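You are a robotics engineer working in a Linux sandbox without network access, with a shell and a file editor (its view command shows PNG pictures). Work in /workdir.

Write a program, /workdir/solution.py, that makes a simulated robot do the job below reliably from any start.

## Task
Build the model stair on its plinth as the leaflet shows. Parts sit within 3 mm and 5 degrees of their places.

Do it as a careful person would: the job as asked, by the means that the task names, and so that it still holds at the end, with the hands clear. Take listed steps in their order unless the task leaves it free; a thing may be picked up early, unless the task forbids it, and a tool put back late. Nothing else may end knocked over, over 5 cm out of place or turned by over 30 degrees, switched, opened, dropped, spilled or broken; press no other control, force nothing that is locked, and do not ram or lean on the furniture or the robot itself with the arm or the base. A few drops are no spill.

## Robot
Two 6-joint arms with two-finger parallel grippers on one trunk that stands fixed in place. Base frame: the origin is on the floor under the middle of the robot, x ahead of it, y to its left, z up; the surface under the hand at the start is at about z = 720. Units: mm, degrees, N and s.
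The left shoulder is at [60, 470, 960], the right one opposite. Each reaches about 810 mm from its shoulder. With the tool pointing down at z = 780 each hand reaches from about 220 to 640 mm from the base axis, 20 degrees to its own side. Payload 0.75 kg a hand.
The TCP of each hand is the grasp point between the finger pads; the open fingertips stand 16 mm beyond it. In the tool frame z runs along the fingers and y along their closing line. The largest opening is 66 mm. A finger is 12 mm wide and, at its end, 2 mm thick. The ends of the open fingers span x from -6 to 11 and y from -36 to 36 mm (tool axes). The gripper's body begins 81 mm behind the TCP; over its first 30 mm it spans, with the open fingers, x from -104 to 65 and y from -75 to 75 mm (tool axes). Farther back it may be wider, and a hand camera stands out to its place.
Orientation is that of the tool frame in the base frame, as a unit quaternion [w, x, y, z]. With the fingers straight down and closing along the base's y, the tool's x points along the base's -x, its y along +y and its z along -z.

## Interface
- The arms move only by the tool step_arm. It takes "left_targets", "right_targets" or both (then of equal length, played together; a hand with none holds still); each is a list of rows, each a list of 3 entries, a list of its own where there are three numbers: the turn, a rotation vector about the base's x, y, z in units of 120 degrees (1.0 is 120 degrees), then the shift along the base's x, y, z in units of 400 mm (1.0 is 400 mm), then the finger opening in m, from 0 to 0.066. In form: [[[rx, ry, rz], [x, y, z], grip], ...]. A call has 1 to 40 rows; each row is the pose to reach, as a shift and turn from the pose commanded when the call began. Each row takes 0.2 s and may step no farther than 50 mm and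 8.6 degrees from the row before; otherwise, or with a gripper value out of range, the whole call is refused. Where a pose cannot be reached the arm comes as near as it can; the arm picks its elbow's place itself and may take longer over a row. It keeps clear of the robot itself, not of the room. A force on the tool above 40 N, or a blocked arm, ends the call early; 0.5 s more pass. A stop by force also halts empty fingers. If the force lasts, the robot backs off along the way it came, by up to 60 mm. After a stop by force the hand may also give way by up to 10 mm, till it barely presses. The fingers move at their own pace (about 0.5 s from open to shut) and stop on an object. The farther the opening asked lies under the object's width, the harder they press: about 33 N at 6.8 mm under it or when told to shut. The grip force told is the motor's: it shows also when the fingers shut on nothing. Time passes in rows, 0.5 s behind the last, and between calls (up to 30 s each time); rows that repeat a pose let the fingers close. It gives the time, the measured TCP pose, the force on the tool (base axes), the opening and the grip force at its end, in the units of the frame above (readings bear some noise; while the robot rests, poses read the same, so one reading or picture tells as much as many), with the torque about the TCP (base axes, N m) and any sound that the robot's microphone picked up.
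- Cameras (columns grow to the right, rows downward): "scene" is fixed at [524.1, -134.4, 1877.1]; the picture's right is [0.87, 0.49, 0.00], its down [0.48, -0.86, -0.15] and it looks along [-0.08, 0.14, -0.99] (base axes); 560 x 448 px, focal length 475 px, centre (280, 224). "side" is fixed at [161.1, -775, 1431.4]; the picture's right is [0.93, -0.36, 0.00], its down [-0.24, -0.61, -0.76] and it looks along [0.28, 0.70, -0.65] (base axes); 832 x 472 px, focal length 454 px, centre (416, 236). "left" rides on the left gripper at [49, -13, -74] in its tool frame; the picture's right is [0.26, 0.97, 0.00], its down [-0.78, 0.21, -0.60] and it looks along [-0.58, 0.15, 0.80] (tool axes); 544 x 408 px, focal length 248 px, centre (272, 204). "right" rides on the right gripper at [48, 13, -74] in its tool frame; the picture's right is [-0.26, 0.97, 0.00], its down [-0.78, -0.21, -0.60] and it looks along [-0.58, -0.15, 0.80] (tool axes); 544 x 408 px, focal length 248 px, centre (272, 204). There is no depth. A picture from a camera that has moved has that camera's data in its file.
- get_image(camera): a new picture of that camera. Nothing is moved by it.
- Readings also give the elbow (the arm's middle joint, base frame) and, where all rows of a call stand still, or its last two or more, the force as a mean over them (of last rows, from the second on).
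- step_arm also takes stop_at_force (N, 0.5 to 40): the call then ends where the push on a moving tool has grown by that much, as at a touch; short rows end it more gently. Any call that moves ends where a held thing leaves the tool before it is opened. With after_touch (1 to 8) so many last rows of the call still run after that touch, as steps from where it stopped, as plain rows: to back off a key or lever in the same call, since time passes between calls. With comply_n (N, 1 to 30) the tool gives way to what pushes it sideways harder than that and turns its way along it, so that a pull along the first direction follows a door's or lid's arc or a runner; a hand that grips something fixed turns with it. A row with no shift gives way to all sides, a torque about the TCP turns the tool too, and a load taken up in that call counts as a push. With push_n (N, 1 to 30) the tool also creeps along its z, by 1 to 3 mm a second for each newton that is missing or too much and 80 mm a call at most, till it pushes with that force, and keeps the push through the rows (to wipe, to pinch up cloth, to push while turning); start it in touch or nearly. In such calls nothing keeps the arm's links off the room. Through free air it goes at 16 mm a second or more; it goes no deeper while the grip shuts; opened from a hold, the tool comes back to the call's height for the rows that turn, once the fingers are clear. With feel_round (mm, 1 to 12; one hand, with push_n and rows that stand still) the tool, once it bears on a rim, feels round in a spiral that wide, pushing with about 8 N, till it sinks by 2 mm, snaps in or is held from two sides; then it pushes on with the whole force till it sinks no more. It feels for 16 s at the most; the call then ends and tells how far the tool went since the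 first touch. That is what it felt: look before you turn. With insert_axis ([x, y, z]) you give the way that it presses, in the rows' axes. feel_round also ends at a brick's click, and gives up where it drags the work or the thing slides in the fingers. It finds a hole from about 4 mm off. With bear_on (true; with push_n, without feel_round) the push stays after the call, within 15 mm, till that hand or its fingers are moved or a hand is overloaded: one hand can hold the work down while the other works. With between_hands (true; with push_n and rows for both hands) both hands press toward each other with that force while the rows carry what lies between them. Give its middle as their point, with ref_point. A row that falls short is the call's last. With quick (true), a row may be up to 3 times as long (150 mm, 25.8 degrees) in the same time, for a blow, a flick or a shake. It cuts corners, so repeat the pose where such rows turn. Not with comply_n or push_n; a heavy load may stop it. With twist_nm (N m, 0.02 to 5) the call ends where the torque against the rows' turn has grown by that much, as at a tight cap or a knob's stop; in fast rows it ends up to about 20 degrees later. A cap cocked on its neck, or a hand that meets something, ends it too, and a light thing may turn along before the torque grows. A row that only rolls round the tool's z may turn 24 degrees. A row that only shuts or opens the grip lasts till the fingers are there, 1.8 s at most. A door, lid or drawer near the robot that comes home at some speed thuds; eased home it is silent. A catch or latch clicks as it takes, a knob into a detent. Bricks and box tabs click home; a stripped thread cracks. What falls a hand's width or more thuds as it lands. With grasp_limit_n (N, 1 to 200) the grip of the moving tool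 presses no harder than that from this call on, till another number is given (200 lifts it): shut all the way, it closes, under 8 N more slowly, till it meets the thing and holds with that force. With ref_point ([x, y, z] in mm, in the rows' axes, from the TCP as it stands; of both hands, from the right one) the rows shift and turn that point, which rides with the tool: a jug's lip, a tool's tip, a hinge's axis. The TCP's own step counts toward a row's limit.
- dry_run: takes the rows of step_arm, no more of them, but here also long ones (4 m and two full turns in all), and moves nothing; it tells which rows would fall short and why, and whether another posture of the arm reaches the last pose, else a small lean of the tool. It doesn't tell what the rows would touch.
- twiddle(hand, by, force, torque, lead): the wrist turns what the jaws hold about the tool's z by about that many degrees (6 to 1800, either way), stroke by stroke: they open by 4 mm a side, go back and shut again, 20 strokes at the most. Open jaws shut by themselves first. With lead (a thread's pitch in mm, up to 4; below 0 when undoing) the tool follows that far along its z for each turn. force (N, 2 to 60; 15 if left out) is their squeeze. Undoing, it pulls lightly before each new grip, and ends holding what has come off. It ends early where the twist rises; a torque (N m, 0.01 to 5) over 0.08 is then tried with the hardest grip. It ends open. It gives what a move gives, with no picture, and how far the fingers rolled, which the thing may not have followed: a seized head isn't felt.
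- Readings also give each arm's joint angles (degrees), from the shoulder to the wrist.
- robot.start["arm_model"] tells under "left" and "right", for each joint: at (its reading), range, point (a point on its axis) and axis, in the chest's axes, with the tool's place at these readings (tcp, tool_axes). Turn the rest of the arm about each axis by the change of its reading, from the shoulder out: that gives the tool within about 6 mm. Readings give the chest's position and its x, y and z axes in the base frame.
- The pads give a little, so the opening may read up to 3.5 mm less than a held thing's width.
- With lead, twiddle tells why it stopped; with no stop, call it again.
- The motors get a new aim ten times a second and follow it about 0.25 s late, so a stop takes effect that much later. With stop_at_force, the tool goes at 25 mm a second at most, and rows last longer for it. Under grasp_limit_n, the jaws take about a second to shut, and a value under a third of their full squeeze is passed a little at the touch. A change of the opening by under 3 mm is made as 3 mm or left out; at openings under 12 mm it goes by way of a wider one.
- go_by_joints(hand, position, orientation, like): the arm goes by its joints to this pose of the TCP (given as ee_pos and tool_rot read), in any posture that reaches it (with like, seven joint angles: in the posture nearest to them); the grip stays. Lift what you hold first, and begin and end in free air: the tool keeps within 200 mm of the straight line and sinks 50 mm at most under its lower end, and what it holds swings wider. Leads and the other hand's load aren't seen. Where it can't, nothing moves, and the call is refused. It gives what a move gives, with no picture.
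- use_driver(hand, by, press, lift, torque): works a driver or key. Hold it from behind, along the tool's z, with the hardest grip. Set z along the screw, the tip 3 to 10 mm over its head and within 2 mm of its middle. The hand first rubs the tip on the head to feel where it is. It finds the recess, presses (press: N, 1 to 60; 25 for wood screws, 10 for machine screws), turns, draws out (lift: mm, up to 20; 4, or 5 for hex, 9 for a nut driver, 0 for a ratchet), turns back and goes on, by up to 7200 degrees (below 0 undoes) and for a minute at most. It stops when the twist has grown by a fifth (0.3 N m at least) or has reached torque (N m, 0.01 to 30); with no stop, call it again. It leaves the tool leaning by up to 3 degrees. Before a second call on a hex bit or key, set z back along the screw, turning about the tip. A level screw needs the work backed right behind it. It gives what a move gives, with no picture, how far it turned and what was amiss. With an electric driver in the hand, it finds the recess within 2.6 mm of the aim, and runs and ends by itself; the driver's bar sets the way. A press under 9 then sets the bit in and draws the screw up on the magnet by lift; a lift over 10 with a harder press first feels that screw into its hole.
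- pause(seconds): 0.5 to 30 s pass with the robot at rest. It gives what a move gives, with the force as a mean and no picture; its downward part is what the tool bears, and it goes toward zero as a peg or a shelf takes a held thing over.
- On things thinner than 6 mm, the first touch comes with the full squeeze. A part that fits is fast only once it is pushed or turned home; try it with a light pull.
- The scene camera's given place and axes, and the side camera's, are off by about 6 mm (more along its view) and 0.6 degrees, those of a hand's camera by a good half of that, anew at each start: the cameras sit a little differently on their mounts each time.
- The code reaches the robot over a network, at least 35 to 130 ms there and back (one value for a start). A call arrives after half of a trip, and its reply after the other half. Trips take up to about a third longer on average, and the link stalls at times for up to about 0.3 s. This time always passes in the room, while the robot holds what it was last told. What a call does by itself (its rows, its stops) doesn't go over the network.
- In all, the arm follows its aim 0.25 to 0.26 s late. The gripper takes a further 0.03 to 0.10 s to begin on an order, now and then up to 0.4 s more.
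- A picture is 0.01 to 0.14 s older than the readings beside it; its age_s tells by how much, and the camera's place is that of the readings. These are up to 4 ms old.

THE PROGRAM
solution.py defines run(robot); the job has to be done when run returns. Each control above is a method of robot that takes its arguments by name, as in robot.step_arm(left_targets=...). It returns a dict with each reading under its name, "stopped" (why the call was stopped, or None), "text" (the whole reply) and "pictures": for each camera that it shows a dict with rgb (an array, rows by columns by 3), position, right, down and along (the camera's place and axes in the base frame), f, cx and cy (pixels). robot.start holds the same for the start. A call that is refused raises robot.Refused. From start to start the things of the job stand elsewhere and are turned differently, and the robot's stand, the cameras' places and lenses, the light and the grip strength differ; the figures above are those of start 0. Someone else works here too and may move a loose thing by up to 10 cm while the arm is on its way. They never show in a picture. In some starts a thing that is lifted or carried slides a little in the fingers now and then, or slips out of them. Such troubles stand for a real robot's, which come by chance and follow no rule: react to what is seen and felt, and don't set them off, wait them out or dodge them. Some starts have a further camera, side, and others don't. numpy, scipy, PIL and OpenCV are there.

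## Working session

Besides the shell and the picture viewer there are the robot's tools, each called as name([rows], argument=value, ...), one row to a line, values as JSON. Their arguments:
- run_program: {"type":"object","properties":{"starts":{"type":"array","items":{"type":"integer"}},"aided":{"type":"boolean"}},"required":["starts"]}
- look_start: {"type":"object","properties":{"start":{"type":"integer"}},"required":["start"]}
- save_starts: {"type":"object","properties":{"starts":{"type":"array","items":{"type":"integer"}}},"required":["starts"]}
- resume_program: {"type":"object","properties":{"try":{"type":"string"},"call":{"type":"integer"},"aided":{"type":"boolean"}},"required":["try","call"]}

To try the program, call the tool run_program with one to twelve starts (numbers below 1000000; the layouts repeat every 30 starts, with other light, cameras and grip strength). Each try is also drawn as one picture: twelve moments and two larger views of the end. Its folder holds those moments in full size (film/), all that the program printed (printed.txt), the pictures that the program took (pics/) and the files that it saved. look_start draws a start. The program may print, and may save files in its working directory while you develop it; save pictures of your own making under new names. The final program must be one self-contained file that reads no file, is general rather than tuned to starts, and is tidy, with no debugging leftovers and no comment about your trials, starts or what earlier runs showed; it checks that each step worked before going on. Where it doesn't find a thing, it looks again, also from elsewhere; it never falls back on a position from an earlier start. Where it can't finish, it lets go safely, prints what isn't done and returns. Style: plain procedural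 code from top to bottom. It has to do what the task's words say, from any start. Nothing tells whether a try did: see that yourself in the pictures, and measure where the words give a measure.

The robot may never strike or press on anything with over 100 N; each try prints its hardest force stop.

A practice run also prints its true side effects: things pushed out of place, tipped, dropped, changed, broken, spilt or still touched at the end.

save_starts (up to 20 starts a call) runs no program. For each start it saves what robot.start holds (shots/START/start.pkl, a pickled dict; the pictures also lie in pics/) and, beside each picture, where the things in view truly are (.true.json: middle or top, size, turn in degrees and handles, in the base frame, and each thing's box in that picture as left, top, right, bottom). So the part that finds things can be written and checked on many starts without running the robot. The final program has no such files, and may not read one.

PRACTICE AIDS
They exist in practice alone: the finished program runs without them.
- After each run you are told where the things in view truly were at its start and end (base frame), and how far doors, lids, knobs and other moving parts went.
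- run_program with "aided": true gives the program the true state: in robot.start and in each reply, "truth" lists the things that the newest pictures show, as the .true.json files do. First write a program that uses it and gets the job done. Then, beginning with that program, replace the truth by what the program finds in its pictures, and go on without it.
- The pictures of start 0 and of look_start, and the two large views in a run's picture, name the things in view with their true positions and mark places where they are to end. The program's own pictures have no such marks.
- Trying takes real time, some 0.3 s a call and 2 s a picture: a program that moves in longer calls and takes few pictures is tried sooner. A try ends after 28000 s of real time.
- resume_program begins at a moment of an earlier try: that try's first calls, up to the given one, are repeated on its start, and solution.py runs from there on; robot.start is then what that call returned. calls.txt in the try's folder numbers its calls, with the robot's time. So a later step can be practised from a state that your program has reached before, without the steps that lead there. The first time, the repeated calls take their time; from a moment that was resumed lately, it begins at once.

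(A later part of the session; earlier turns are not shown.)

```bash
cd /workdir; cat src/g_job.py
```

```text
# ---------------------------------------------------------------- handling the parts

IN_HAND = (1, 0.3, 1, 0.8, 1.5, 0.8)


def travel(world, arm, *goals):
    """Takes an arm to the first of these sets of joint angles that it can get to, round whatever is in the way."""
    for berth, goal in [(1, goal) for goal in goals[:3]] + [(berth, goal) for goal in goals[:1] for berth in (0.4, 0.15, 0)]:
        path = route(world, arm, goal, berth)
        log('travel', arm['name'], goal.round(0), berth, None if path is None else len(path))  #D
        if path is not None:
            arm['sag'], arm['play'] = 0.5 * arm['sag'], 0.8 * arm['play']
            arrived = drive(world, arm, path, 0.2 + 0.6 * berth)
            learn(arm, goal if arrived else arm['q'])
            return arrived
    return False


def park(world, arm):
    return np.abs(arm['q'] - PARK).max() < 8 or travel(world, arm, PARK)


def steer(world, arm, T, within):
    """Brings the tool to T, again and again until the fingertips are within that many mm of their place."""
    for _ in range(3):
        if size(carry(tool(arm), PINCH) - carry(T, PINCH)) < within:
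            break
        if not glide(world, arm, T):
            return False
    return True


def back_away(world, arm):
    return glide(world, arm, tool(arm) @ frame(-BACK_OFF[-1] * EZ), pace=0.25)


def let_go(world, part, T):
    """Opens the hand that holds the part, which is then taken to be at T, and draws it back."""
    arm = world['arms'][part['holder']]
    part.update(T=T, holder=None, last=T[:3, 3])
    arm['held'] = None
    set_fingers(world, arm, opening_for(part['width'], 7))
    back_away(world, arm)
    set_fingers(world, arm, opening_for(part['width'], 20))


def calibrate(world, arm):
    """Looks at the plinth and the racks from several sides until the arm's errors are known."""
    side, good = 1 if arm['name'] == 'left' else -1, 0
    for spot in ((-60, 200, 10), (0, 0, 30), (-60, 200, 10), (0, 280, 20), (0, 60, 20), (-100, 300, 10), (0, 100, 20)):
        points = np.multiply(spot, (1, side, 1)) + np.array(corners_of(-70, 70, -90, 90, 20, 20))
        far, last = ((230, 300), [tool(arm)[:3, 3]]) if good else ((330, 380), [])
        if good < 4 and travel(world, arm, *viewpoints(world, arm, points, far, crosswise=last)):
            good += (look(world, [arm]) or 0) > FAIR
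    log('calibrated', arm['name'], good, arm['errors'])  #D
    return park(world, arm) and good > 1


def face(world, points, far, part=None, crosswise=()):
    """Brings an empty hand's camera to where it sees points well from about that far; gives the arm, or None."""
    for arm in sorted(world['arms'].values(), key=lambda arm: size(arm['base'][:3, 3] - points.mean(0))):
        park(world, other_arm(world, arm))
        if travel(world, arm, *viewpoints(world, arm, points, (far, far + 90), part, crosswise)):
            set_fingers(world, arm, WIDEST)
            return arm


def close_up(world, part, crosswise):
    points = carry(part['T'], np.vstack([part['kind']['skin'][::4]] + [part['kind']['feet']] * 6))
    return face(world, points, 130 + size(np.ptp(points, axis=0)) / 3, part, crosswise)


def steady_view(world, arm):
    """A hand's view, with the camera's frame corrected by the standing things in it."""
    view = hand_view(world, arm)
    locate(world, [view])
    return dict(view, T=tool(arm) @ arm['mount'])


def inspect(world, part, T):
    """Looks closely for the part near the pose T; from several sides if it has moved or fallen, or may lie another way."""
    kind, found, views, loose = part['kind'], [(0, T)], [], 0.5 if len(part['rests']) == 1 else 2
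    for again in range(4):
        part['T'] = found[0][1]
        middle, length = carry(part['T'], kind['middle']), part['T'][:3, kind['extent'].argmax()]
        arm = close_up(world, part, [view['T'][:3, 3] for view in views] + [middle + 999 * length])
        if not arm:
            break
        views = views[-1:] + [traced(world, steady_view(world, arm), part, (middle, size(kind['extent']) / 2 + 25))]
        found = candidates(world, views, part, [T for _, T in found[:4]])
        keep_view(world, views, part, found)  #D
        best, part['T'] = found[0]
        rival = any(score > 0.8 * best and unlike(kind, other, part['T']) for score, other in found)
        moved = size(carry(part['T'], kind['middle']) - middle) > 20
        as_expected = best > 0.25 and not (loose > 1 or rival or moved)
        if best > part['convincing'] and (again > 1 or not rival) if again else as_expected:
            doubt_part(world, 1.5, 1.5, loose, loose, loose, 2)
            locate(world, views[-1:], part)
            return True
        if best < 0.1 + 0.07 * again:
            break
    part['T'] = None
    return False


def follow_up(world, view, part, near):
    """Looks closely at the two spots where a view from afar makes the part likeliest."""
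    found = candidates(world, [traced(world, view, part, near)], part, count=3)
    keep_view(world, [view], part, found)  #D
    if not found:
        return False
    scores, poses = map(np.array, zip(*found))
    best = distinct_best(scores, carry(poses, [part['kind']['middle']]), 40, 2)
    return any(inspect(world, part, poses[k]) for k in best if scores[k] > 0.1)


def find(world, part):
    """Finds a loose part: where it was, else by the scene camera, else by looking all over the bench with the hands."""
    if not empty_hands(world):
        return False
    if part['T'] is not None and inspect(world, part, part['T']):
        return True
    for arm in world['arms'].values():
        park(world, arm)
    log('scene', part['name'])  #D
    if follow_up(world, scene_view(world), part, None):
        return True
    part['rests'] = part['kind']['rests']
    spots = sorted(grid((110, 110), (420, 210), 0, 0, 0, 0)[:, :3] - 50 * EX, key=lambda spot: size(spot - part['last']))
    for spot in [part['last'] * (1, 1, 0.3)] + spots[:9]:
        log('sweep', part['name'], spot)  #D
        arm = face(world, spot + np.array(corners_of(-80, 80, -80, 80, 10, 10)), 260)
        if arm and follow_up(world, steady_view(world, arm), part, (spot, 200)):
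            return True
    part['convincing'] *= 0.75
    return False


def pinch(world, part, arm, grasp, width, reach):
    """Brings open fingers round the part, looking on the way, and shuts them; tells whether they hold it."""
    if not part['holder']:
        park(world, other_arm(world, arm))
    planned, others = pose_of(world, part), things(world, part)
    slack = next((s for s in (10, 7) if room(carry(planned @ reach, finger_points(width + s))[None], 0, others) > 0.7), 5)
    set_fingers(world, arm, opening_for(width, slack))
    if not travel(world, arm, joints_for(arm, planned @ reach @ frame(-BACK_OFF[-1] * EZ))) or part['T'] is None:
        return False
    doubt_part(world, *(IN_HAND if part['holder'] else (0.5, 0.5, 0.3, 0.5, 0.5, 0.6)))
    for back, within in ((22, 1.5), (12, 1.5), (0, 1.2)):
        match = look(world, [arm], part, GOOD if back > 12 else FAIR) if back else None
        unseen = match is not None and match < (0.15 if part['racked'] else 0.3)
        part['racked'] &= not unseen
        if unseen or not steer(world, arm, pose_of(world, part) @ reach @ frame(-back * EZ), within) or part['T'] is None:
            back_away(world, arm)
            return False
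    log('  seen', part['name'], gap(pose_of(world, part), planned))  #D
    pose = pose_of(world, part)
    set_fingers(world, arm, 0)
    log('  closed', arm['width'], 'for', width, 'tool moved', gap(tool(arm), pose @ reach))  #D
    part['racked'] = False
    if not max(0.8, width - 4.5) < arm['width'] < width + 2:
        set_fingers(world, arm, opening_for(width, slack))
        back_away(world, arm)
        return False
    slide = gap(inverse(tool(arm)) @ pose, inverse(grasp), PINCH)
    part.update(T=motion(slide * (1, 0, 1, 0, 1, 0), PINCH) @ inverse(grasp), holder=arm['name'], width=width)
    arm['held'] = part
    return True


def take(world, part, hold):
    """Picks the part up or takes it from the other hand."""
    arm, grasp, width, reach, pose = hold
    giver, given = world['arms'].get(part['holder']), part.get('width')
    if giver:
        if not (park(world, arm) and part['holder'] and travel(world, giver, joints_for(giver, pose @ inverse(part['T'])))):
            return False
        doubt_part(world, *IN_HAND)
        look(world, [giver], part, FAIR)
    rise = 0 if giver else way_out(world, part)[0][2, 3] - part['T'][2, 3]
    if not pinch(world, part, arm, grasp, width, reach):
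        return False
    if giver:
        giver['held'] = None
        set_fingers(world, giver, opening_for(given, 12))
        back_away(world, giver)
    else:
        glide(world, arm, frame(rise * EZ) @ tool(arm), 0.15)
    if part['holder']:
        doubt_part(world, *IN_HAND)
        look(world, [arm], part)
        log('  in hand', gap(part['T'], inverse(grasp), PINCH), arm['width'])  #D
    return part['holder'] is not None


def set_down(world, part):
    """Lays the held part on a free spot of the bench."""
    arm, pose = world['arms'][part['holder']], resting_place(world, part)
    log('SET DOWN', part['name'], None if pose is None else (pose[:3, 3], turn_of(pose)))  #D
    if pose is None:
        return False
    goal = pose @ inverse(part['T'])
    park(world, other_arm(world, arm))
    there = part['holder'] and travel(world, arm, joints_for(arm, frame(40 * EZ) @ goal))
    if not (there and follow(world, arm, [frame(-2 * EZ) @ goal], 0.1)):
        return False
    let_go(world, part, pose)
    part['rests'] = part['kind']['rests']
    return True


def short_of(world, part, eyes, goal, enough):
    """Looks how far each of the held part's feet is from where it is at goal."""
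    world['doubt'] += BEARING[part['holder']]
    locate(world, [hand_view(world, eye) for eye in eyes], part, enough)
    log('  lower', *DEV.pop('step', (0, 0)), 0, 'h', carry(pose_of(world, part) - part['place'], part['kind']['feet'])[:, 2].max(), 'off', gap(pose_of(world, part), part['place']), 'F', DEV['trace'][-len(eyes) - 1][3][part['holder'] + '_ft_force'])  #D
    return carry(pose_of(world, part) - goal, part['kind']['feet'])


def line_up(world, part, eyes, above, goal, enough, attempt):
    """Moves the held part to goal again and again, at times afresh from above, until it is seen to hang just there."""
    aside = np.zeros(3)
    for step in range(8):
        poses = [above] * (step % 3 == 2) + [frame(aside) @ goal]
        if not follow(world, eyes[0], poses @ inverse(part['T']), 0.06):
            return False
        offsets = short_of(world, part, eyes, goal, enough)
        if size(offsets[:, :2]).max() < 0.75 + 0.1 * attempt and offsets[:, 2].max() < 2.5:
            return True
        aside = np.clip(aside - 0.3 * offsets.mean(0), -1, 1)
    return False


def lower_in(world, part, eyes, above, goal, enough, attempt):
    """Lowers the held part from above to goal a step at a time. It gives up on a rim; further in it stirs the part about.

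    A snug part is first brought back against the stair, which deflects a hand sideways. Later attempts aim a little aside."""
    arm, snug, stuck = eyes[0], part['kind']['snug'], 0
    aside = CHANCE.normal(size=3) * (1, 1 - snug, 0) * min(0.3 * attempt, 1.2)
    aside += snug * np.array([1 if arm['name'] == 'right' else -1, -0.9, 0])
    drop, mouth = goal[2, 3] - part['place'][2, 3], above[2, 3] - goal[2, 3] - 7
    _, out, height = carry(pose_of(world, part) - goal, part['kind']['feet']).max(0)
    for _ in range(16):
        tucking = snug and out > 1.6 and height > 6.5
        if stuck > (0 if tucking or height > mouth + 0.5 else 3):
            break
        level = height + 0.5 if tucking else max(height - (8 if height < mouth else 7), -2)
        star = carry(spin(EZ, CHANCE.uniform(0, 360) + 144 * np.arange(6)), (0.4 + 0.7 * stuck) * EX)
        spots = aside + level * EZ + np.vstack([star[:6 * (stuck > 1 and not snug)], np.zeros(3)])
        if not follow(world, arm, frame(spots) @ goal @ inverse(part['T']), 0.06):
            return False
        DEV['step'] = stuck, level  #D
        before, (_, out, height) = height, short_of(world, part, eyes, goal, enough).max(0)
        if height < 2.5 + max(stuck * (1 - 0.3 * snug) - drop, 0):
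            return True
        stuck = 0 if height < before - 3 or (tucking and out < 1.6) else stuck + 1 + snug * stuck
    return False


def seated(world, part, eyes):
    """Looks whether a part that was let go sits in its place; where that isn't clear, again from other sides."""
    kind, misses = part['kind'], 0
    corner_play = 2.5 if kind['snug'] or kind['dropped'] else 6
    for enough in (0.5, 0.45, 0.35):
        part['T'] = part['place']
        doubt_part(world, 0.6, 0.6, 1, 0.7, 0.7, 0.7)
        match = (look(world, eyes, part) if eyes else None) or 0
        off = gap(part['T'], part['place'], carry(part['place'], kind['middle']))
        farthest = size(carry(part['T'] - part['place'], kind['form']['corners'])).max()
        log('PUT', part['name'], match, off)  #D
        if match > enough + 0.25 * misses and size(off[:3]) < 2.2 and size(off[3:]) < 3.5 and farthest < corner_play:
            part['T'] = part['place']
            return True
        part['racked'], misses = bool(match > 0.5 + 0.25 * misses), misses + (0 < match < 0.3)
        if enough > 0.35:
            eyes = [arm for arm in [close_up(world, part, [tool(eye)[:3, 3] for eye in eyes[-1:]])] if arm]
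    if not part['racked']:
        part.update(T=None, rests=kind['rests'], last=part['place'][:3, 3])
    return False


def work_home(world, part, above, goal, margin, attempts):
    """Takes the held part from that margin over the pose above down to goal, watched by the other hand, and lets go there."""
    arm = world['arms'][part['holder']]
    watcher, posts = other_arm(world, arm), watch_post(world, part, above, goal)
    set_fingers(world, watcher, WIDEST)
    eyes = [arm, watcher] if travel(world, watcher, *posts) else [arm]
    if not part['holder']:
        return False
    doubt_part(world, *IN_HAND)
    for attempt in attempts:
        for pose in (frame(margin * EZ) @ above, above):
            match = look(world, eyes, part) or 0
            log('  at', match, gap(pose_of(world, part), part['place']))  #D
            if match < 0.3 or not glide(world, arm, pose @ inverse(part['T']), 0.1):
                return False
        bring_down = line_up if part['kind']['dropped'] else lower_in
        if bring_down(world, part, eyes, above, goal, min(match - 0.1, GOOD), attempt):
            let_go(world, part, part['place'])
            return seated(world, part, eyes)
        if not (part['holder'] and follow(world, arm, [frame(1.4 * margin * EZ) @ above @ inverse(part['T'])], 0.1)):
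            break
    return False


def put(world, part, leniency, tries):
    """Brings the held part to its place and sets it in; tells whether it sits there."""
    arm, kind = world['arms'][part['holder']], part['kind']
    widths = np.full(len(kind['turns']), part['width'])
    costs, ways = place_costs(world, arm, part, kind['turns'] @ inverse(part['T']), widths, leniency + 2)
    part['T'] = part['T'] @ inverse(kind['turns'][costs.argmin()])
    first, above, goal = [part['place'] @ pose for pose in kind['ways'][ways[costs.argmin()]][1]]
    park(world, other_arm(world, arm))
    if not (part['holder'] and travel(world, arm, joints_for(arm, first @ inverse(part['T'])))):
        return False
    done = work_home(world, part, above, goal, 7, range(tries, tries + 6))
    if part['holder']:
        glide(world, arm, first @ inverse(part['T']))
    return done


def reseat(world, part):
    """Pinches a part that is a little out of its place and works it home without taking it out."""
    kind, arms, goal = part['kind'], list(world['arms'].values()), part['place'] @ part['kind']['ways'][0][1][2]
    above = frame(np.clip(carry(part['T'] - goal, kind['feet'])[:, 2].max() + 2, 3, 12) * EZ) @ goal
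    costs = [stance_costs(world, arm, part, kind['grasps'], kind['widths'], [above, goal, part['T']], 7, 1.5) for arm in arms]
    costs = costs + kind['costs'] + CHANCE.uniform(0, 0.5, len(kind['costs']))
    side, best = np.unravel_index(costs.argmin(), costs.shape)
    log('RESEAT', part['name'], costs.min(), arms[side]['name'], desc(kind['grasps'][best]))  #D
    grasp = kind['grasps'][best]
    if costs.min() == np.inf or not pinch(world, part, arms[side], grasp, kind['widths'][best], grasp):
        return False
    done = work_home(world, part, above, goal, 1, range(4))
    if part['holder']:
        let_go(world, part, pose_of(world, part))
        return seated(world, part, [])
    return done


def empty_hands(world):
    for arm in world['arms'].values():
        any(set_down(world, arm['held']) for _ in range(3) if arm['held'])
    return not any(arm['held'] for arm in world['arms'].values())


def rake(world, part):
    """Herds a part that no hand can get at to a handier spot with the handrail's tip; tells whether that may go on."""
    stick = next(other for other in world['parts'] if other['name'] == 'handrail')
    shift = None if stick is part or stick['done'] else handy_shift(world, part)
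    if shift is None or not find(world, stick) or easiest_pick(world, stick, 0)[1] == np.inf:
        return False
    hold, poses = raking(world, part, stick, shift)
    arm = hold[0]
    log('RAKE', part['name'], shift, arm['name'], desc(hold[1], hold[3]), None if poses is None else len(poses))  #D
    if take(world, stick, hold) and poses is not None and travel(world, arm, joints_for(arm, poses[0] @ inverse(stick['T']))):
        doubt_part(world, *IN_HAND)
        look(world, [arm], stick)
        if stick['holder'] and follow(world, arm, poses @ inverse(stick['T']), 0.3):
            part.update(T=frame(shift) @ part['T'], last=part['T'][:3, 3] + shift, rests=part['kind']['rests'])
    return find(world, part)


def mend(world, latest):
    """Looks whether the parts set before the latest are still in their places, and sees to those that aren't.

    A riser between strings that lean apart is set afresh, and both strings are looked at closely."""
    views = [steady_view(world, arm) for arm in world['arms'].values()]
    splayed = latest['done'] and latest['name'].startswith('riser') and splay_of(world, views) > 1.3
    suspects = [latest] if splayed else []
    for part in [part for part in world['parts'] if part['done'] and part is not latest]:
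        if (splayed and part['kind']['snug']) or any(amiss(world, view, part) for view in views):
            suspects.append(part)
    for part in suspects:
        log('AMISS', part['name'])  #D
        if empty_hands(world):
            part['done'] = False
            sits = part is not latest and seated(world, part, [])
            part['done'] = sits or any(reseat(world, part) for _ in range(3) if part['T'] is not None)


def choose_among_twins(world, part):
    """Of the loose parts that are just like this one, gives it the one that is easiest to bring."""
    twins = [p for p in world['parts'] if p['kind'] is part['kind'] and not (p['done'] or p['racked'] or p['T'] is None)]
    if len(twins) > 1:
        best = min(twins, key=lambda twin: plan(without(world, twin), dict(twin, place=part['place']))[1])
        for key in ('T', 'last', 'rests'):
            part[key], best[key] = best[key], part[key]


def next_part(world):
    return next((part for part in world['parts'] if not part['done']), None)


def build_in(world, part):
    """Works at getting the next part into its place until another one is next; tells whether it came to that."""
    choose_among_twins(world, part)
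    setbacks = 0
    while setbacks < 9 and part is next_part(world):
        if not (part['holder'] or part['racked'] or find(world, part)):
            setbacks += 4
            continue
        for leniency in (0, 1.5, 3):
            holds = plan(world, part, leniency, min(setbacks, 3))[0]
            if holds:
                break
        log('PLAN', part['name'], setbacks, leniency, 0, holds and ' -> '.join(h[0]['name'] + ' ' + desc(h[1], h[3]) for h in holds))  #D
        if not (holds or part['holder']):
            part['racked'] = False
            setbacks += 3
            rake(world, part)
        elif not holds or (part['holder'] and int(setbacks) in (3, 6)):
            setbacks += 1 if set_down(world, part) else 3
        elif part['holder'] and len(holds) == 1:
            part['done'] = put(world, part, leniency, int(setbacks))
            setbacks += 1
            mend(world, part)
        else:
            setbacks += 0.125 if take(world, part, holds[bool(part['holder'])]) else 1
    return part is not next_part(world)


def clear_early(world, part):
    """Moves a loose part to a handier spot if the stair would be in the way of picking it up when its turn comes."""
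    turn_comes = [p['name'] for p in world['parts']].index(part['name'])
    later = dict(world, parts=[dict(p, T=p['place']) for p in world['parts'][:turn_comes]] + world['parts'][turn_comes:])
    for leniency in (0, 0, 1.5, 1.5, 3, 3):
        if part['T'] is not None and easiest_pick(later, part, 0)[1] < max(6, easiest_pick(world, part, 1.5)[1] + 3):
            return
        if find(world, part):
            hold, cost = easiest_pick(world, part, leniency)
            log('EARLY', part['name'], leniency, cost, easiest_pick(later, part, 0)[1], hold[0]['name'], desc(hold[1], hold[3]))  #D
            if cost < easiest_pick(later, part, 0)[1] - 3:
                take(world, part, hold)
                empty_hands(world)
            elif easiest_pick(world, part, 3)[1] == np.inf and not rake(world, part):
                return


def survey(world):
    """Parks the arms, finds the bench and the loose parts, and calibrates both arms."""
    for arm in world['arms'].values():
        fit_mount(world['robot'].start, arm)
        set_aim(world, arm, world['robot'].start)
        drive(world, arm, [PARK], 0.8)
    if not any(fit_bench(world) for _ in range(3)):
        return False
    view = scene_view(world)
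    fit_leaflet(world, view)
    for part in 2 * world['parts']:
        if part['T'] is None:
            found = candidates(world, [traced(world, view, part)], part, count=3)
            part['T'] = found[0][1] if found and found[0][0] > 0.22 else None
            log('survey', part['name'], np.array([f[0] for f in found]), found and (found[0][1][:3, 3], turn_of(found[0][1])))  #D
    return all([calibrate(world, arm) for arm in world['arms'].values()])


def new_world(robot):
    errors = np.zeros(54)
    arms = {name: new_arm(robot.start, name, errors, slice(24 * k, 24 * k + 24)) for k, name in enumerate(SHOULDERS)}
    return dict(robot=robot, errors=errors, doubt=block_diag(ARM_DOUBT, ARM_DOUBT, np.eye(6)), parts=parts_list(),
                arms=arms, fixed=[(form, np.eye(4)) for form in [PLINTH] + RACKS])


def build(world):
    """Builds the parts in, in the leaflet's order, going back to any that comes out of its place meanwhile."""
    for turn_now in range(len(world['parts']) + 6):
        for part in world['parts'][-3:] if turn_now in (0, 2) else ():
            clear_early(world, part)
        if not (next_part(world) and empty_hands(world) and build_in(world, next_part(world))):
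            break


def finish(world):
    empty_hands(world)
    for arm in world['arms'].values():
        park(world, arm)


def run(robot):
    world = new_world(robot)
    for stage in (build, finish) if survey(world) else ():
        try:
            stage(world)
        except robot.Refused as refusal:
            print(f'The robot refused a move: {refusal}')
    missing = [part['name'] for part in world['parts'] if not part['done']]
    print('Not done: ' + ', '.join(missing) if missing else 'The stair is built.')
```

```bash
cd /workdir; cat src/b_arm.py; cat src/c_kit.py
```

```text
# ---------------------------------------------------------------- the arms
# Joint angles are waist, shoulder, elbow and three of the wrist, each counted about +z or +y of its link.

SHOULDERS = dict(left=(60, 470, 960), right=(60, -470, 960))
LOWEST, HIGHEST = np.array([-150, -70, 24, -166, 10, -166]), np.array([150, 66, 170, 166, 112, 166])
PLAY, SOFTNESS = np.array([0.12, 0.2, 0.14, 0.09, 0.11, 0.08]), np.array([0, 1, 0.8, 4.4, 1.7, 0])
LEVERS = np.array([11, 11, 9, 3.5, 4.5, 2.5])
ARM_DOUBT = variances(1.2, 1, 1, 3, 3, 3, 14, 14, 10, 0.5, 0.5, 0.7, 1, 1, 1, 0.4, 0.4, 0.4, 0.5, 0.5, 0.5, 0.12, 0.12, 0.12)
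WIDEST = 66


def links_of(q):
    """The frames of upper arm, forearm and tool, seen from the shoulder."""
    waist, shoulder, elbow, roll, pitch, twist = np.moveaxis(q, -1, 0)
    upper = spin(EZ, waist) @ spin(EY, shoulder)
    fore = upper @ frame((60, 0, 300)) @ spin(EY, elbow)
    return upper, fore, fore @ frame(300 * EZ) @ spin(EZ, roll) @ spin(EY, pitch) @ spin(EZ, twist) @ frame(199.7 * EZ)


def joints_of(T):
    """The joint angles for tool frames seen from the shoulder; what is out of reach gives a straight elbow."""
    x, y, z = np.moveaxis(carry(T, -199.7 * EZ), -1, 0)
    upper, crook = np.hypot(60, 300), np.arctan2(60, 300)
    bend = np.arccos(np.clip((x * x + y * y + z * z - upper ** 2 - 300 ** 2) / (600 * upper), -1, 1))
    lean = np.arctan2(np.hypot(x, y), z) - np.arctan2(300 * np.sin(bend), upper + 300 * np.cos(bend))
    waist = np.arctan2(y, x)
    R = (spin(EY, -np.degrees(lean + bend)) @ spin(EZ, -np.degrees(waist)) @ T)[..., :3, :3]
    return np.degrees(np.stack([waist, lean - crook, bend + crook, np.arctan2(R[..., 1, 2], R[..., 0, 2]),
                                np.arccos(np.clip(R[..., 2, 2], -1, 1)), np.arctan2(R[..., 2, 1], -R[..., 2, 0])], -1))


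def leeway(q):
    return np.minimum(q - LOWEST, HIGHEST - q).min(-1)


def tool_at(arm, q, errors=None):
    """Where the tool truly is at joint readings q.

    The errors are six joint offsets and the shifts and turns of the shoulder, of the tool, and of the tool just here."""
    e = arm['errors'] if errors is None else errors
    return arm['base'] @ motion(e[..., 6:12]) @ links_of(q + e[..., :6])[2] @ motion(e[..., 12:18] + e[..., 18:])


def joints_for(arm, T):
    e = arm['errors']
    return joints_of(inverse(arm['base'] @ motion(e[6:12])) @ T @ inverse(motion(e[12:18] + e[18:]))) - e[:6]


def tool(arm):
    return tool_at(arm, arm['q'])


def finger_shape(side, whole):
    tip, heel = corners_of(-1.6, 8.5, 0, 1.9, 16, 16), corners_of(-19.5, 18.1, 5.1, 24.1, -33.3, -33.3)
    knuckle = corners_of(-26, 30.5, 6, 27, -52, -42) + corners_of(-21, 22, 8.5, 28, -57, -57)
    pieces = [tip + heel, heel + knuckle, corners_of(-20.6, 20.3, 8.5, 27.5, -81, -57)]
    return shape([hull(np.multiply(p, (1, side, 1)), BLACK) for p in pieces[:3 if whole else 1]], step=3 if whole else 1.5)


def palm_shape(side):
    return shape(blocks([(-23, 26, -75, 75, -112, -81), (-36, 36, -60, 60, -114, -107), (-40, 25, -28, 28, -215, -112),
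                         (45, 66, 13 * side - 12, 13 * side + 12, -92, -70), (-112, -62, -23, 23, -137, -93),
                         (-70, -36, -15, 15, -150, -115)], BLACK), step=8)


FINGERS = {side: finger_shape(side, True) for side in (1, -1)}
BLADES = {side: finger_shape(side, False) for side in (1, -1)}
PALMS = dict(left=palm_shape(-1), right=palm_shape(1))
UPPER_ARM = shape(blocks([(-30, 30, -36, 36, -30, 330), (30, 90, -36, 36, 265, 335)], BLACK), step=20)
FOREARM = shape(blocks([(-32, 32, -36, 36, -30, 325)], BLACK), step=20)
FINGER_SKIN = skin_of(FINGERS[1], 6)
PALM_SKINS = {name: skin_of(form, 14) for name, form in PALMS.items()}
UPPER_SKIN, FORE_SKIN = skin_of(UPPER_ARM, 35), skin_of(FOREARM, 30)


def finger_points(opening):
    """Points on both fingers in the tool frame, for one opening or for each of several."""
    one = FINGER_SKIN + np.multiply.outer(opening, EY / 2)[..., None, :]
    return np.concatenate([one, one * (1, -1, 1)], -2)


def hand_bodies(name, T, opening):
    return [(FINGERS[side], T @ frame(side * opening / 2 * EY)) for side in (1, -1)] + [(PALMS[name], T)]


def limbs_at(arm, q):
    upper, fore, _ = links_of(q + arm['errors'][:6])
    base = arm['base'] @ motion(arm['errors'][6:12])
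    return base @ upper, base @ fore


def arm_bodies(arm):
    upper, fore = limbs_at(arm, arm['q'])
    return hand_bodies(arm['name'], tool(arm), arm['width']) + [(UPPER_ARM, upper), (FOREARM, fore)]


def read_tool(reading, name):
    w, x, y, z = reading[name + '_tool_rot']
    return frame(np.subtract(reading[name + '_ee_pos'], SHOULDERS[name]), Rotation.from_quat([x, y, z, w]).as_matrix())


def camera_of(picture):
    axes = np.array([picture['right'], picture['down'], picture['along']]).T
    return frame(picture['position'], Rotation.from_matrix(axes).as_matrix())


def new_arm(start, name, errors, span):
    """All that is known of an arm; its errors are that span of the world's."""
    T = read_tool(start, name)
    mount = inverse(frame(SHOULDERS[name]) @ T) @ camera_of(start['pictures'][name])
    q = joints_of(T)
    return dict(name=name, base=frame(SHOULDERS[name]), q=q, aim=q, width=start[name + '_width'], opening=WIDEST,
                held=None, read=T, skew=np.zeros(6), read_mount=mount, mount=mount, errors=errors[span], span=span,
                sag=np.zeros(6), play=np.zeros(6), heading=np.zeros(6))


def take_readings(world, reply):
    """Notes where the arms are and what they have lost; the error that a tool has just where it stands fades as it moves on."""
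    for name, arm in world['arms'].items():
        arm['read'] = read_tool(reply, name)
        q, local = joints_of(arm['read'] @ motion(arm['skew'])), slice(arm['span'].stop - 6, arm['span'].stop)
        kept = np.exp(-size((q - arm['q']) * LEVERS) / 150)
        world['errors'][local] *= kept
        world['doubt'][local] *= kept
        world['doubt'][:, local] *= kept
        world['doubt'][local, local] += (1 - kept ** 2) * ARM_DOUBT[18:, 18:]
        arm.update(q=q, width=reply[name + '_width'])
        part = arm['held']
        if part and arm['opening'] == 0 and arm['width'] < 0.4 * part['width']:
            log('LOST', part['name'], arm['width'], (tool(arm) @ part['T'])[:3, 3])  #D
            part.update(T=None, last=(tool(arm) @ part['T'])[:3, 3], holder=None, rests=part['kind']['rests'])
            arm['held'] = None
    return reply


def set_aim(world, arm, reading):
    """Commands the pose at which the arm stands, so that its aim is known from here on."""
    name = arm['name']
    arm['aim'] = joints_of(read_tool(reading, name))
    try:
        take_readings(world, world['robot'].go_by_joints(hand=name, position=reading[name + '_ee_pos'],
                                                         orientation=reading[name + '_tool_rot'],
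                                                         like=reading[name + '_joint angles']))
    except world['robot'].Refused as refusal:
        print(f'The {name} arm stays as it stands: {refusal}')
    log('aim set', name, arm['aim'], arm['q'] - arm['aim'])  #D


def aim_for(arm, q, heading):
    """The aim that brings the joints to rest at q: it leads each by its sag and, the way it heads, by its friction."""
    upper, fore, T = links_of(q)
    elbow, wrist, hand = fore[:3, 3], carry(fore, 300 * EZ), carry(T, -100 * EZ)
    moments = [0 * EZ, 7 * elbow + 10 * wrist + 11 * hand, 10 * wrist + 11 * hand - 21 * elbow] + [11 * (hand - wrist)] * 3
    axes = [EZ, upper[:3, 1], fore[:3, 1], fore[:3, 2], (fore @ spin(EZ, q[3]))[:3, 1], T[:3, 2]]
    sag = SOFTNESS * (np.cross(moments, EZ) * axes).sum(1) / 1e4
    return q + sag + arm['sag'] + heading * (PLAY + 0.55 * np.abs(sag) + arm['play'])


def steps_between(a, b, pace):
    """Joint angles that lead from a to b in rows of a length that goes with pace."""
    way = links_of(np.linspace(a, b, 25))[2]
    shift, twist = size(np.diff(way[:, :3, 3], axis=0)), size(turn_of(way[1:] @ inverse(way[:-1])))
    count = int(24 * max(shift.max() / 46, twist.max() / 8, np.abs(b - a).max() / 24 / 12) / pace) + 1
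    return list(np.linspace(a, b, count + 1)[1:])


def send(world, arm, aims):
    """Leads an arm's aim through joint angles; tells whether it got there with all that it held."""
    rows, held = [row for a, b in zip([arm['aim']] + aims, aims) for row in steps_between(a, b, 1)], arm['held']
    while rows:
        batch, rows = np.array(rows[:40]), rows[40:]
        steps = gap(links_of(batch)[2], links_of(arm['aim'])[2])
        targets = [[list(step[3:] / 120), list(step[:3] / 400), arm['opening'] / 1000] for step in steps]
        DEV['batch'] = batch  #D
        reply = take_readings(world, world['robot'].step_arm(**{arm['name'] + '_targets': targets}))
        arm['aim'] = batch[-1]
        if reply['stopped']:
            log('STOPPED', arm['name'], reply['stopped'], reply[arm['name'] + '_ft_force'], arm['width'])  #D
            set_aim(world, arm, reply)
        if reply['stopped'] or arm['held'] is not held:
            return False
    return True


def drive(world, arm, path, pace):
    """Takes the joints through path, and at its end lets go of the lead that their friction needs."""
    aims, heading = [], np.zeros(6)
    for a, b in zip([arm['q']] + list(path), path):
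        turned = np.where(np.abs(b - a) * LEVERS > 0.25, np.sign(b - a), heading)
        aims += [aim_for(arm, q, turned) for q in [a] * (turned != heading).any().item() + steps_between(a, b, pace)]
        heading = turned
    arm['heading'] = heading
    return send(world, arm, aims + [aims[-1]] * 2 + [aim_for(arm, path[-1], 0)])


def learn(arm, goal):
    """Corrects the arm's leads by how far its last move missed the joint angles goal."""
    miss = 0.28 * np.clip(goal - arm['q'], -0.6, 0.6) * np.abs(arm['heading'])
    arm['sag'] = 0.97 * arm['sag'] + 0.75 * miss
    arm['play'] = 0.97 * arm['play'] + 0.25 * miss * arm['heading']


def follow(world, arm, poses, pace):
    """Moves the tool in straight lines through poses."""
    path = []
    for begin, end in zip([tool(arm), *poses], poses):
        step = gap(end, begin)
        count = int(max(size(step[:3]) / 20, size(step[3:]) / 4)) + 1
        path += list(joints_for(arm, motion(np.outer(np.arange(1, count + 1) / count, step), begin[:3, 3]) @ begin))
    smooth = np.abs(np.diff([arm['q']] + path, axis=0)).max() < 40
    return smooth and leeway(np.array(path)).min() > -6 and drive(world, arm, path, pace)


def glide(world, arm, T, pace=0.3):
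    """Moves the tool through free air to T, and learns from how it arrives."""
    arrived = follow(world, arm, [T], pace)
    learn(arm, joints_for(arm, T) if arrived else arm['q'])
    return arrived


def set_fingers(world, arm, opening):
    if opening != arm['opening']:
        arm['opening'] = opening
        send(world, arm, [arm['aim']] * 3)
# ---------------------------------------------------------------- the kit
# The bench frame has its origin on the bench top under the middle of the flight; the stair rises toward -y.

GOING, RISE = 44, 30
PITCH = np.degrees(np.arctan2(RISE, GOING))
STEPS = range(4)


def plinth_shape():
    grooves = [(x - 7.15, x + 7.15, -88.1, 88.3, 12, 99) for x in (-42, 42)] + [(-42, 42, 78.7, 85.3, 14, 99)]
    base = blocks([(-72, 72, -157, 138, 0, 21.8)], WALNUT, grooves + [(34.85, 49.15, 101.85, 116.15, 5, 99)])
    walls = blocks([(-49.3, 49.3, -144.2, -88.1, 21.8, 134.2)], WHITE, [(-34.6, 34.6, -91.1, 0, 0, 999)])
    top = blocks([(-57, 57, -148, -88.5, 134.2, 141.8)], OAK,
                 [(-35, 35, -91.1, 0, 0, 999), (34.85, 49.15, -112.15, -97.85, 0, 999)])
    return shape(base + walls + top)


def string_shape(side):
    fronts, tops = [88 - GOING * k for k in STEPS], [32 + RISE * k for k in STEPS]
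    slot = (2.1, 9) if side < 0 else (-9, -2.1)
    board = blocks([(-7.1, 7.1, y - GOING, y, 0, z) for y, z in zip(fronts, tops)], WHITE,
                   [(*slot, y - 9.15, y - 3.05, z - RISE, 999) for y, z in zip(fronts, tops)])
    dowels = [(0, y - 33.2, [(z, 2.4), (z + 4.8, 2.4), (z + 7.2, 1.4)], OAK) for y, z in zip(fronts, tops)]
    return shape(board, dowels, [bore(0, y - 19.7, z, 3.1) for y, z in zip(fronts, tops) if side > 0])


def tread_shape():
    board = blocks([(-57, 57, -24, 26.1, -4, 4), (-34.3, 34.3, -26.5, -24, -4, 4)], OAK)
    holes = ((-42, -13.3, 2.7), (42, -13.3, 2.7), (42, 0.2, 3.9))
    return shape(board, holes=[bore(x, y, z, radius) for x, y, radius in holes for z in (4, -4)])


def post_shape(height):
    return shape(blocks([(-9.9, 9.9, -9.9, 9.9, 0, height), (-6.9, 6.9, -6.9, 6.9, -16, 0)], OAK,
                        [(-4.4, 4.4, -20, 20, height - 33.5, 999)]))


def spindle_shape():
    profile = [(-20, 1.9), (-17, 2.9), (0, 2.9), (0, 5.9), (20.5, 5.9), (22, 5.3), (24.5, 5.7), (29.5, 4.8), (38, 6),
               (71, 4.2), (74.5, 5.4), (79, 4.5), (88, 4.3), (88, 3), (101, 3), (104, 1.8)]
    return shape([], [(0, 0, profile, WHITE)], step=2)


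def rail_shape():
    """The handrail as it lies on the bench, its lower end toward +y."""
    level, slope = spin(EX, PITCH), np.tan(np.radians(PITCH))
    section = [(side * x, z) for side in (1, -1) for x, z in ((7.9, 0), (7.9, 12.5), (4, 17))]
    bar = hull([(x, end * 116.9 - z * slope, z) for x, z in section for end in (1, -1)], OAK)
    lower = hull(carry(frame((0, 116.9, 0)) @ level, corners_of(-4, 4, -1, 9, 1.7, 13.2)), OAK)
    upper = hull(carry(frame((0, -116.9, 0)) @ level, corners_of(-4, 4, -8.5, 1, 6.7, 19.3)), OAK)
    groove = [(3.3 * side, y, 0, 0, side, 0) for side in (1, -1) for y in np.arange(-96, 97, 4)]
    return shape([bar, lower, upper], holes=groove, step=2)


def cap_shape():
    base = hull(corners_of(-14.4, 14.4, -14.4, 14.4, 0, 10.4) + corners_of(-10.5, 10.5, -10.5, 10.5, 14, 14), OAK)
    ball = [(24.1 + 9.5 * np.sin(a), 9.5 * np.cos(a)) for a in np.radians(np.linspace(-62, 85, 11))]
    return shape([base], [(0, 0, [(14, 4.5)] + ball, OAK)], step=1.5)


PLINTH = plinth_shape()
RACKS = [shape(blocks([box], BOARD)) for box in (
    (-18, 78, -413, -205, 0, 15.6), (-52, 52, 190, 342, 0, 11.8), (-197, -129, 95, 439, 0, 7.8),
    (-128, -92, -374, -214, 0, 23.7), (-183, -67, -451, -407, 0, 21.7))]
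BENCH_TOP = shape(blocks([(-275, 410, -600, 600, -200, 0)], BENCH), step=200)
LEAFLET = shape([hull([(x, y, z) for y in (-210, 210) for x, z in ((0, 0), (150, 260), (200, 0))], PAPER)], step=8)
PAD = 3.4
PINCH = np.array([PAD, 0, 12])


def kind_of(form, stuff, pinches, turns, rests, ways, feet, step=10, snug=False, slim=False, dropped=False,
            leans=(11, -11, 22, -22)):
    """A kind of part with all the grasps on it.

    A pinch is (point, closing axis, width, how far the fingertips pass the point, cost); turns are those about z that
    leave the part the same, rests the turns in which it can lie. A way is (cost, poses) and leads into the part's place;
    its second pose is just short of touching. Feet are the points that have to meet the stair. A slim part is best
    held with its tip toward the hand's camera; a dropped one is lined up and let go without touching the stair."""
    grasps, facts, ring = [], [], spin(EY, np.arange(0, 360, step))[:, None] @ spin(EZ, np.array([0, 180]))
    throat = np.linspace((PAD, 0, -10), (PAD, 0, -80), 15)
    for point, closing, width, beyond, cost in pinches:
        side = unit(np.cross(closing, EX if closing[2] == 1 else EZ))
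        across = frame(point, np.array([side, closing, np.cross(side, closing)]).T)
        T = across @ ring.reshape(-1, 4, 4) @ frame((-PAD, 0, beyond - 16))
        buried = (depth_in(form, carry(T, throat).reshape(-1, 3)) > 0).reshape(len(T), -1).sum(1)
        T, buried = T[buried < 8], buried[buried < 8]
        free = room(carry(T, np.vstack([finger_points(width + 4)] + list(PALM_SKINS.values()))), 0, [(form, np.eye(4))], 2)
        grasps += list(T[free > 0.5])
        facts += [(width, cost + 0.4 * count) for count in buried[free > 0.5]]
    turns, middle = spin(EZ, np.arange(turns) * 360 / turns), (form['low'] + form['high']) / 2
    rests = frame(R=turn(np.array(rests))) @ frame(-middle)
    rests = frame(np.outer(carry(rests, form['corners'])[..., 2].min(1), -EZ)) @ rests
    widths, costs = np.tile(np.transpose(facts), len(turns))
    extent = form['high'] - form['low']
    inner = form['low'] + np.outer(np.arange(900), (0.8192, 0.671, 0.5497)) % 1 * extent
    return dict(form=form, stuff=stuff, skin=skin_of(form, 7), grasps=(turns[:, None] @ grasps).reshape(-1, 4, 4),
                widths=widths, costs=costs, families=len(grasps), turns=turns, feet=np.array(feet, float),
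                rests=rests, ways=ways, middle=middle, extent=extent, inner=inner[depth_in(form, inner) > 0.5][:60],
                snug=snug, slim=slim, dropped=dropped, leans=leans)


def way_down(first, above, last=(0, 0)):
    """Three poses, each at (y, z) from a part's place."""
    return [frame((0, y, z)) for y, z in (first, above, last)]


def string_kind(side):
    spots = [(70, 20), (50, 20), (25, 50), (5, 50), (-15, 80), (-34, 80), (-56, 110), (-74, 110), (-20, 60), (-58, 90),
             (-74, 60), (-74, 14), (-25, 14), (25, 14)]
    pinches = [((0, y, z), EX, 14.2, 4, abs(y + 21) / 35) for y, z in spots] + [((0, -66, z), EY, 44, 3, 2) for z in (114, 117)]
    pinches += [((0, -66, 104), EY, 44, 3, 3), ((0, 71, 16), EZ, 32, 3, 5)]
    tipped = [frame((0, 88, 0)) @ pose @ spin(EX, -5.5) @ frame((0, -88, 0)) for pose in way_down((8, 40), (0, 14))]
    return kind_of(string_shape(side), WHITE, pinches, 1, [(0, 0, 0), (0, 90, 0), (0, -90, 0), (90, 0, 0)],
                   [(0, way_down((12, 40), (1, 14))), (4, tipped)], [(0, 88, 0), (0, -88, 0)], snug=True)


def riser_kind():
    """A riser is let go a little over its place and drops home, since pressing on it can force the strings apart."""
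    pinches = [((x, 0, z), EY, 5.6, 4, abs(x) / 30 + (z > 9) / 2) for x in (-28, -14, 0, 14, 28) for z in (8, 11, -8)]
    pinches += [((x, 0, 0), EZ, 30, 1.2, 1) for x in (-30, 0, 30)]
    ways = [(cost, way_down((4, 50), (0, 34), (0, drop))) for cost, drop in ((0, 2.5), (2, 5), (4.5, 9))]
    return kind_of(shape(blocks([(-39.5, 39.5, -2.8, 2.8, -15, 15)], WHITE), step=2), WHITE, pinches, 2,
                   [(0, 0, 0), (90, 0, 0)], ways, [(-39.5, 0, -15), (39.5, 0, -15)])


def tread_kind():
    ends = [(55, 0), (56.2, 0), (57.4, 0), (55.5, 2), (57, 2), (55, -2), (56.5, -2)]
    pinches = [((side * x, 1, z), EY, 50.1, 3.5, 1 + abs(z) / 2) for x, z in ends for side in (1, -1)]
    pinches += [((x, -0.2, 0), EY, 52.6, beyond, (beyond < 4) / 2) for x in (-22, 0, 22) for beyond in (2.5, 6)]
    pinches += [((x, y, 0), EZ, 8, 4, 1.5) for x, y in ((-48, 8), (48, 8), (0, 18), (0, -18))]
    return kind_of(tread_shape(), OAK, pinches, 1, [(0, 0, 0), (0, 180, 0)], [(0, way_down((12, 36), (5, 14), (-0.2, 10.5)))],
                   [(-42, -13.3, -4), (42, -13.3, -4)], dropped=True)


def post_kind(height):
    pinches = [((0, 0, z), axis, 19.8, 5, abs(z - 60) / 60) for z in (14, 40, 65, height - 46) for axis in (EX, EY)]
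    pinches += [((0, 0, height - 16), EX, 19.8, 5, 1)]
    return kind_of(post_shape(height), OAK, pinches, 2, [(0, 0, 0), (90, 0, 0), (0, 90, 0)],
                   [(0, way_down((0, 42), (0, 20)))], [(0, 0, -16), (0, 0, 0)])


def spindle_kind():
    pinches = [((0, 0, z), EY, width, 4, abs(z - 35) / 80) for z, width in ((9, 12), (36, 12), (58, 10), (78, 9.5))]
    return kind_of(spindle_shape(), WHITE, pinches, 18, [(90, 0, 0), (-90, 0, 0)], [(0, way_down((0, 45), (0, 24)))],
                   [(0, 0, -20), (0, 0, 0)], 15, slim=True)


def rail_kind():
    pinches = [((0, y, z), axis, width, 4, abs(y) / 50) for y in np.arange(-8, 9) * 13.4 - 2
               for z, axis, width in ((7, EX, 15.8), (8.5, EZ, 17))]
    pinches += [((0, y, 2.5), EX, 15.8, 2, 4) for y in (-30, 0, 30)]
    pinches += [((0, -118, 8.5), EX, 15.8, 3, 3.5)] + [((0, y, 8.5), EX, 8, 1, 5) for y in (117, -128.5)]
    ways = [(0, [spin(EX, PITCH) @ pose @ spin(EX, -PITCH) for pose in way_down((0, 70), (0, 46))])]
    return kind_of(rail_shape(), OAK, pinches, 1, [(0, roll, 0) for roll in (0, 90, -90, 131, -131, 180)], ways,
                   [(0, 120, 0), (0, -120, 0)])


def cap_kind():
    pinches = [((x, 0, 5.2), EY, 28.8, 3, abs(x) / 20) for x in (-8, 0, 8)]
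    pinches += [((0, 0, 24.1), carry(spin(EZ, yaw) @ spin(EX, tilt), EY), 19, 4, 2 + tilt / 15)
                for yaw in range(0, 90, 10) for tilt in (0, 10, 19, 26)]
    return kind_of(cap_shape(), OAK, pinches, 4, [(0, 0, 0), (105, 0, 0)], [(0, way_down((0, 34), (0, 10)))],
                   [(10, 10, 0), (-10, -10, 0)], leans=())


def parts_list():
    """The parts in the leaflet's order: each with its place, and with its place in a rack unless it lies loose."""
    riser, tread, spindle, cap = riser_kind(), tread_kind(), spindle_kind(), cap_kind()
    rows = [('plain string', string_kind(-1), (-42, 0, 12), (0, -309, 6)),
            ('bored string', string_kind(1), (42, 0, 12), (60, -309, 6))]
    rows += [(f'riser {k + 1}', riser, (0, 81.9 - GOING * k, 29 + RISE * k), (0, 209 + 38 * k, 19)) for k in STEPS]
    rows += [(f'tread {k + 1}', tread, (0, 68.1 - GOING * k, 48 + RISE * k), None) for k in STEPS]
    rows += [('short post', post_kind(139.5), (42, 109, 22), (-158, -429, 22)),
             ('tall post', post_kind(157), (42.1, -105.4, 142), (-92, -429, 22))]
    rows += [(f'spindle {k + 1}', spindle, (42, 68.3 - GOING * k, 52 + RISE * k), (-110, -234 - 40 * k, 24)) for k in STEPS]
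    rows += [('handrail', rail_kind(), (42, 2, 193.2), None), ('lower cap', cap, (42, 109, 155), None),
             ('upper cap', cap, (42, -105, 292.5), None)]
    return [dict(name=name, kind=kind, place=frame(place) @ spin(EX, -PITCH * (name == 'handrail')), holder=None,
                 T=None if rack is None else frame(rack), racked=rack is not None, done=False, rests=kind['rests'][:1],
                 last=np.array(rack or (-160, 0, 0)), convincing=0.4,
                 racks=[frame(slot) for *_, slot in rows if rack and slot and slot[2] == rack[2]])
            for name, kind, place, rack in rows]
```

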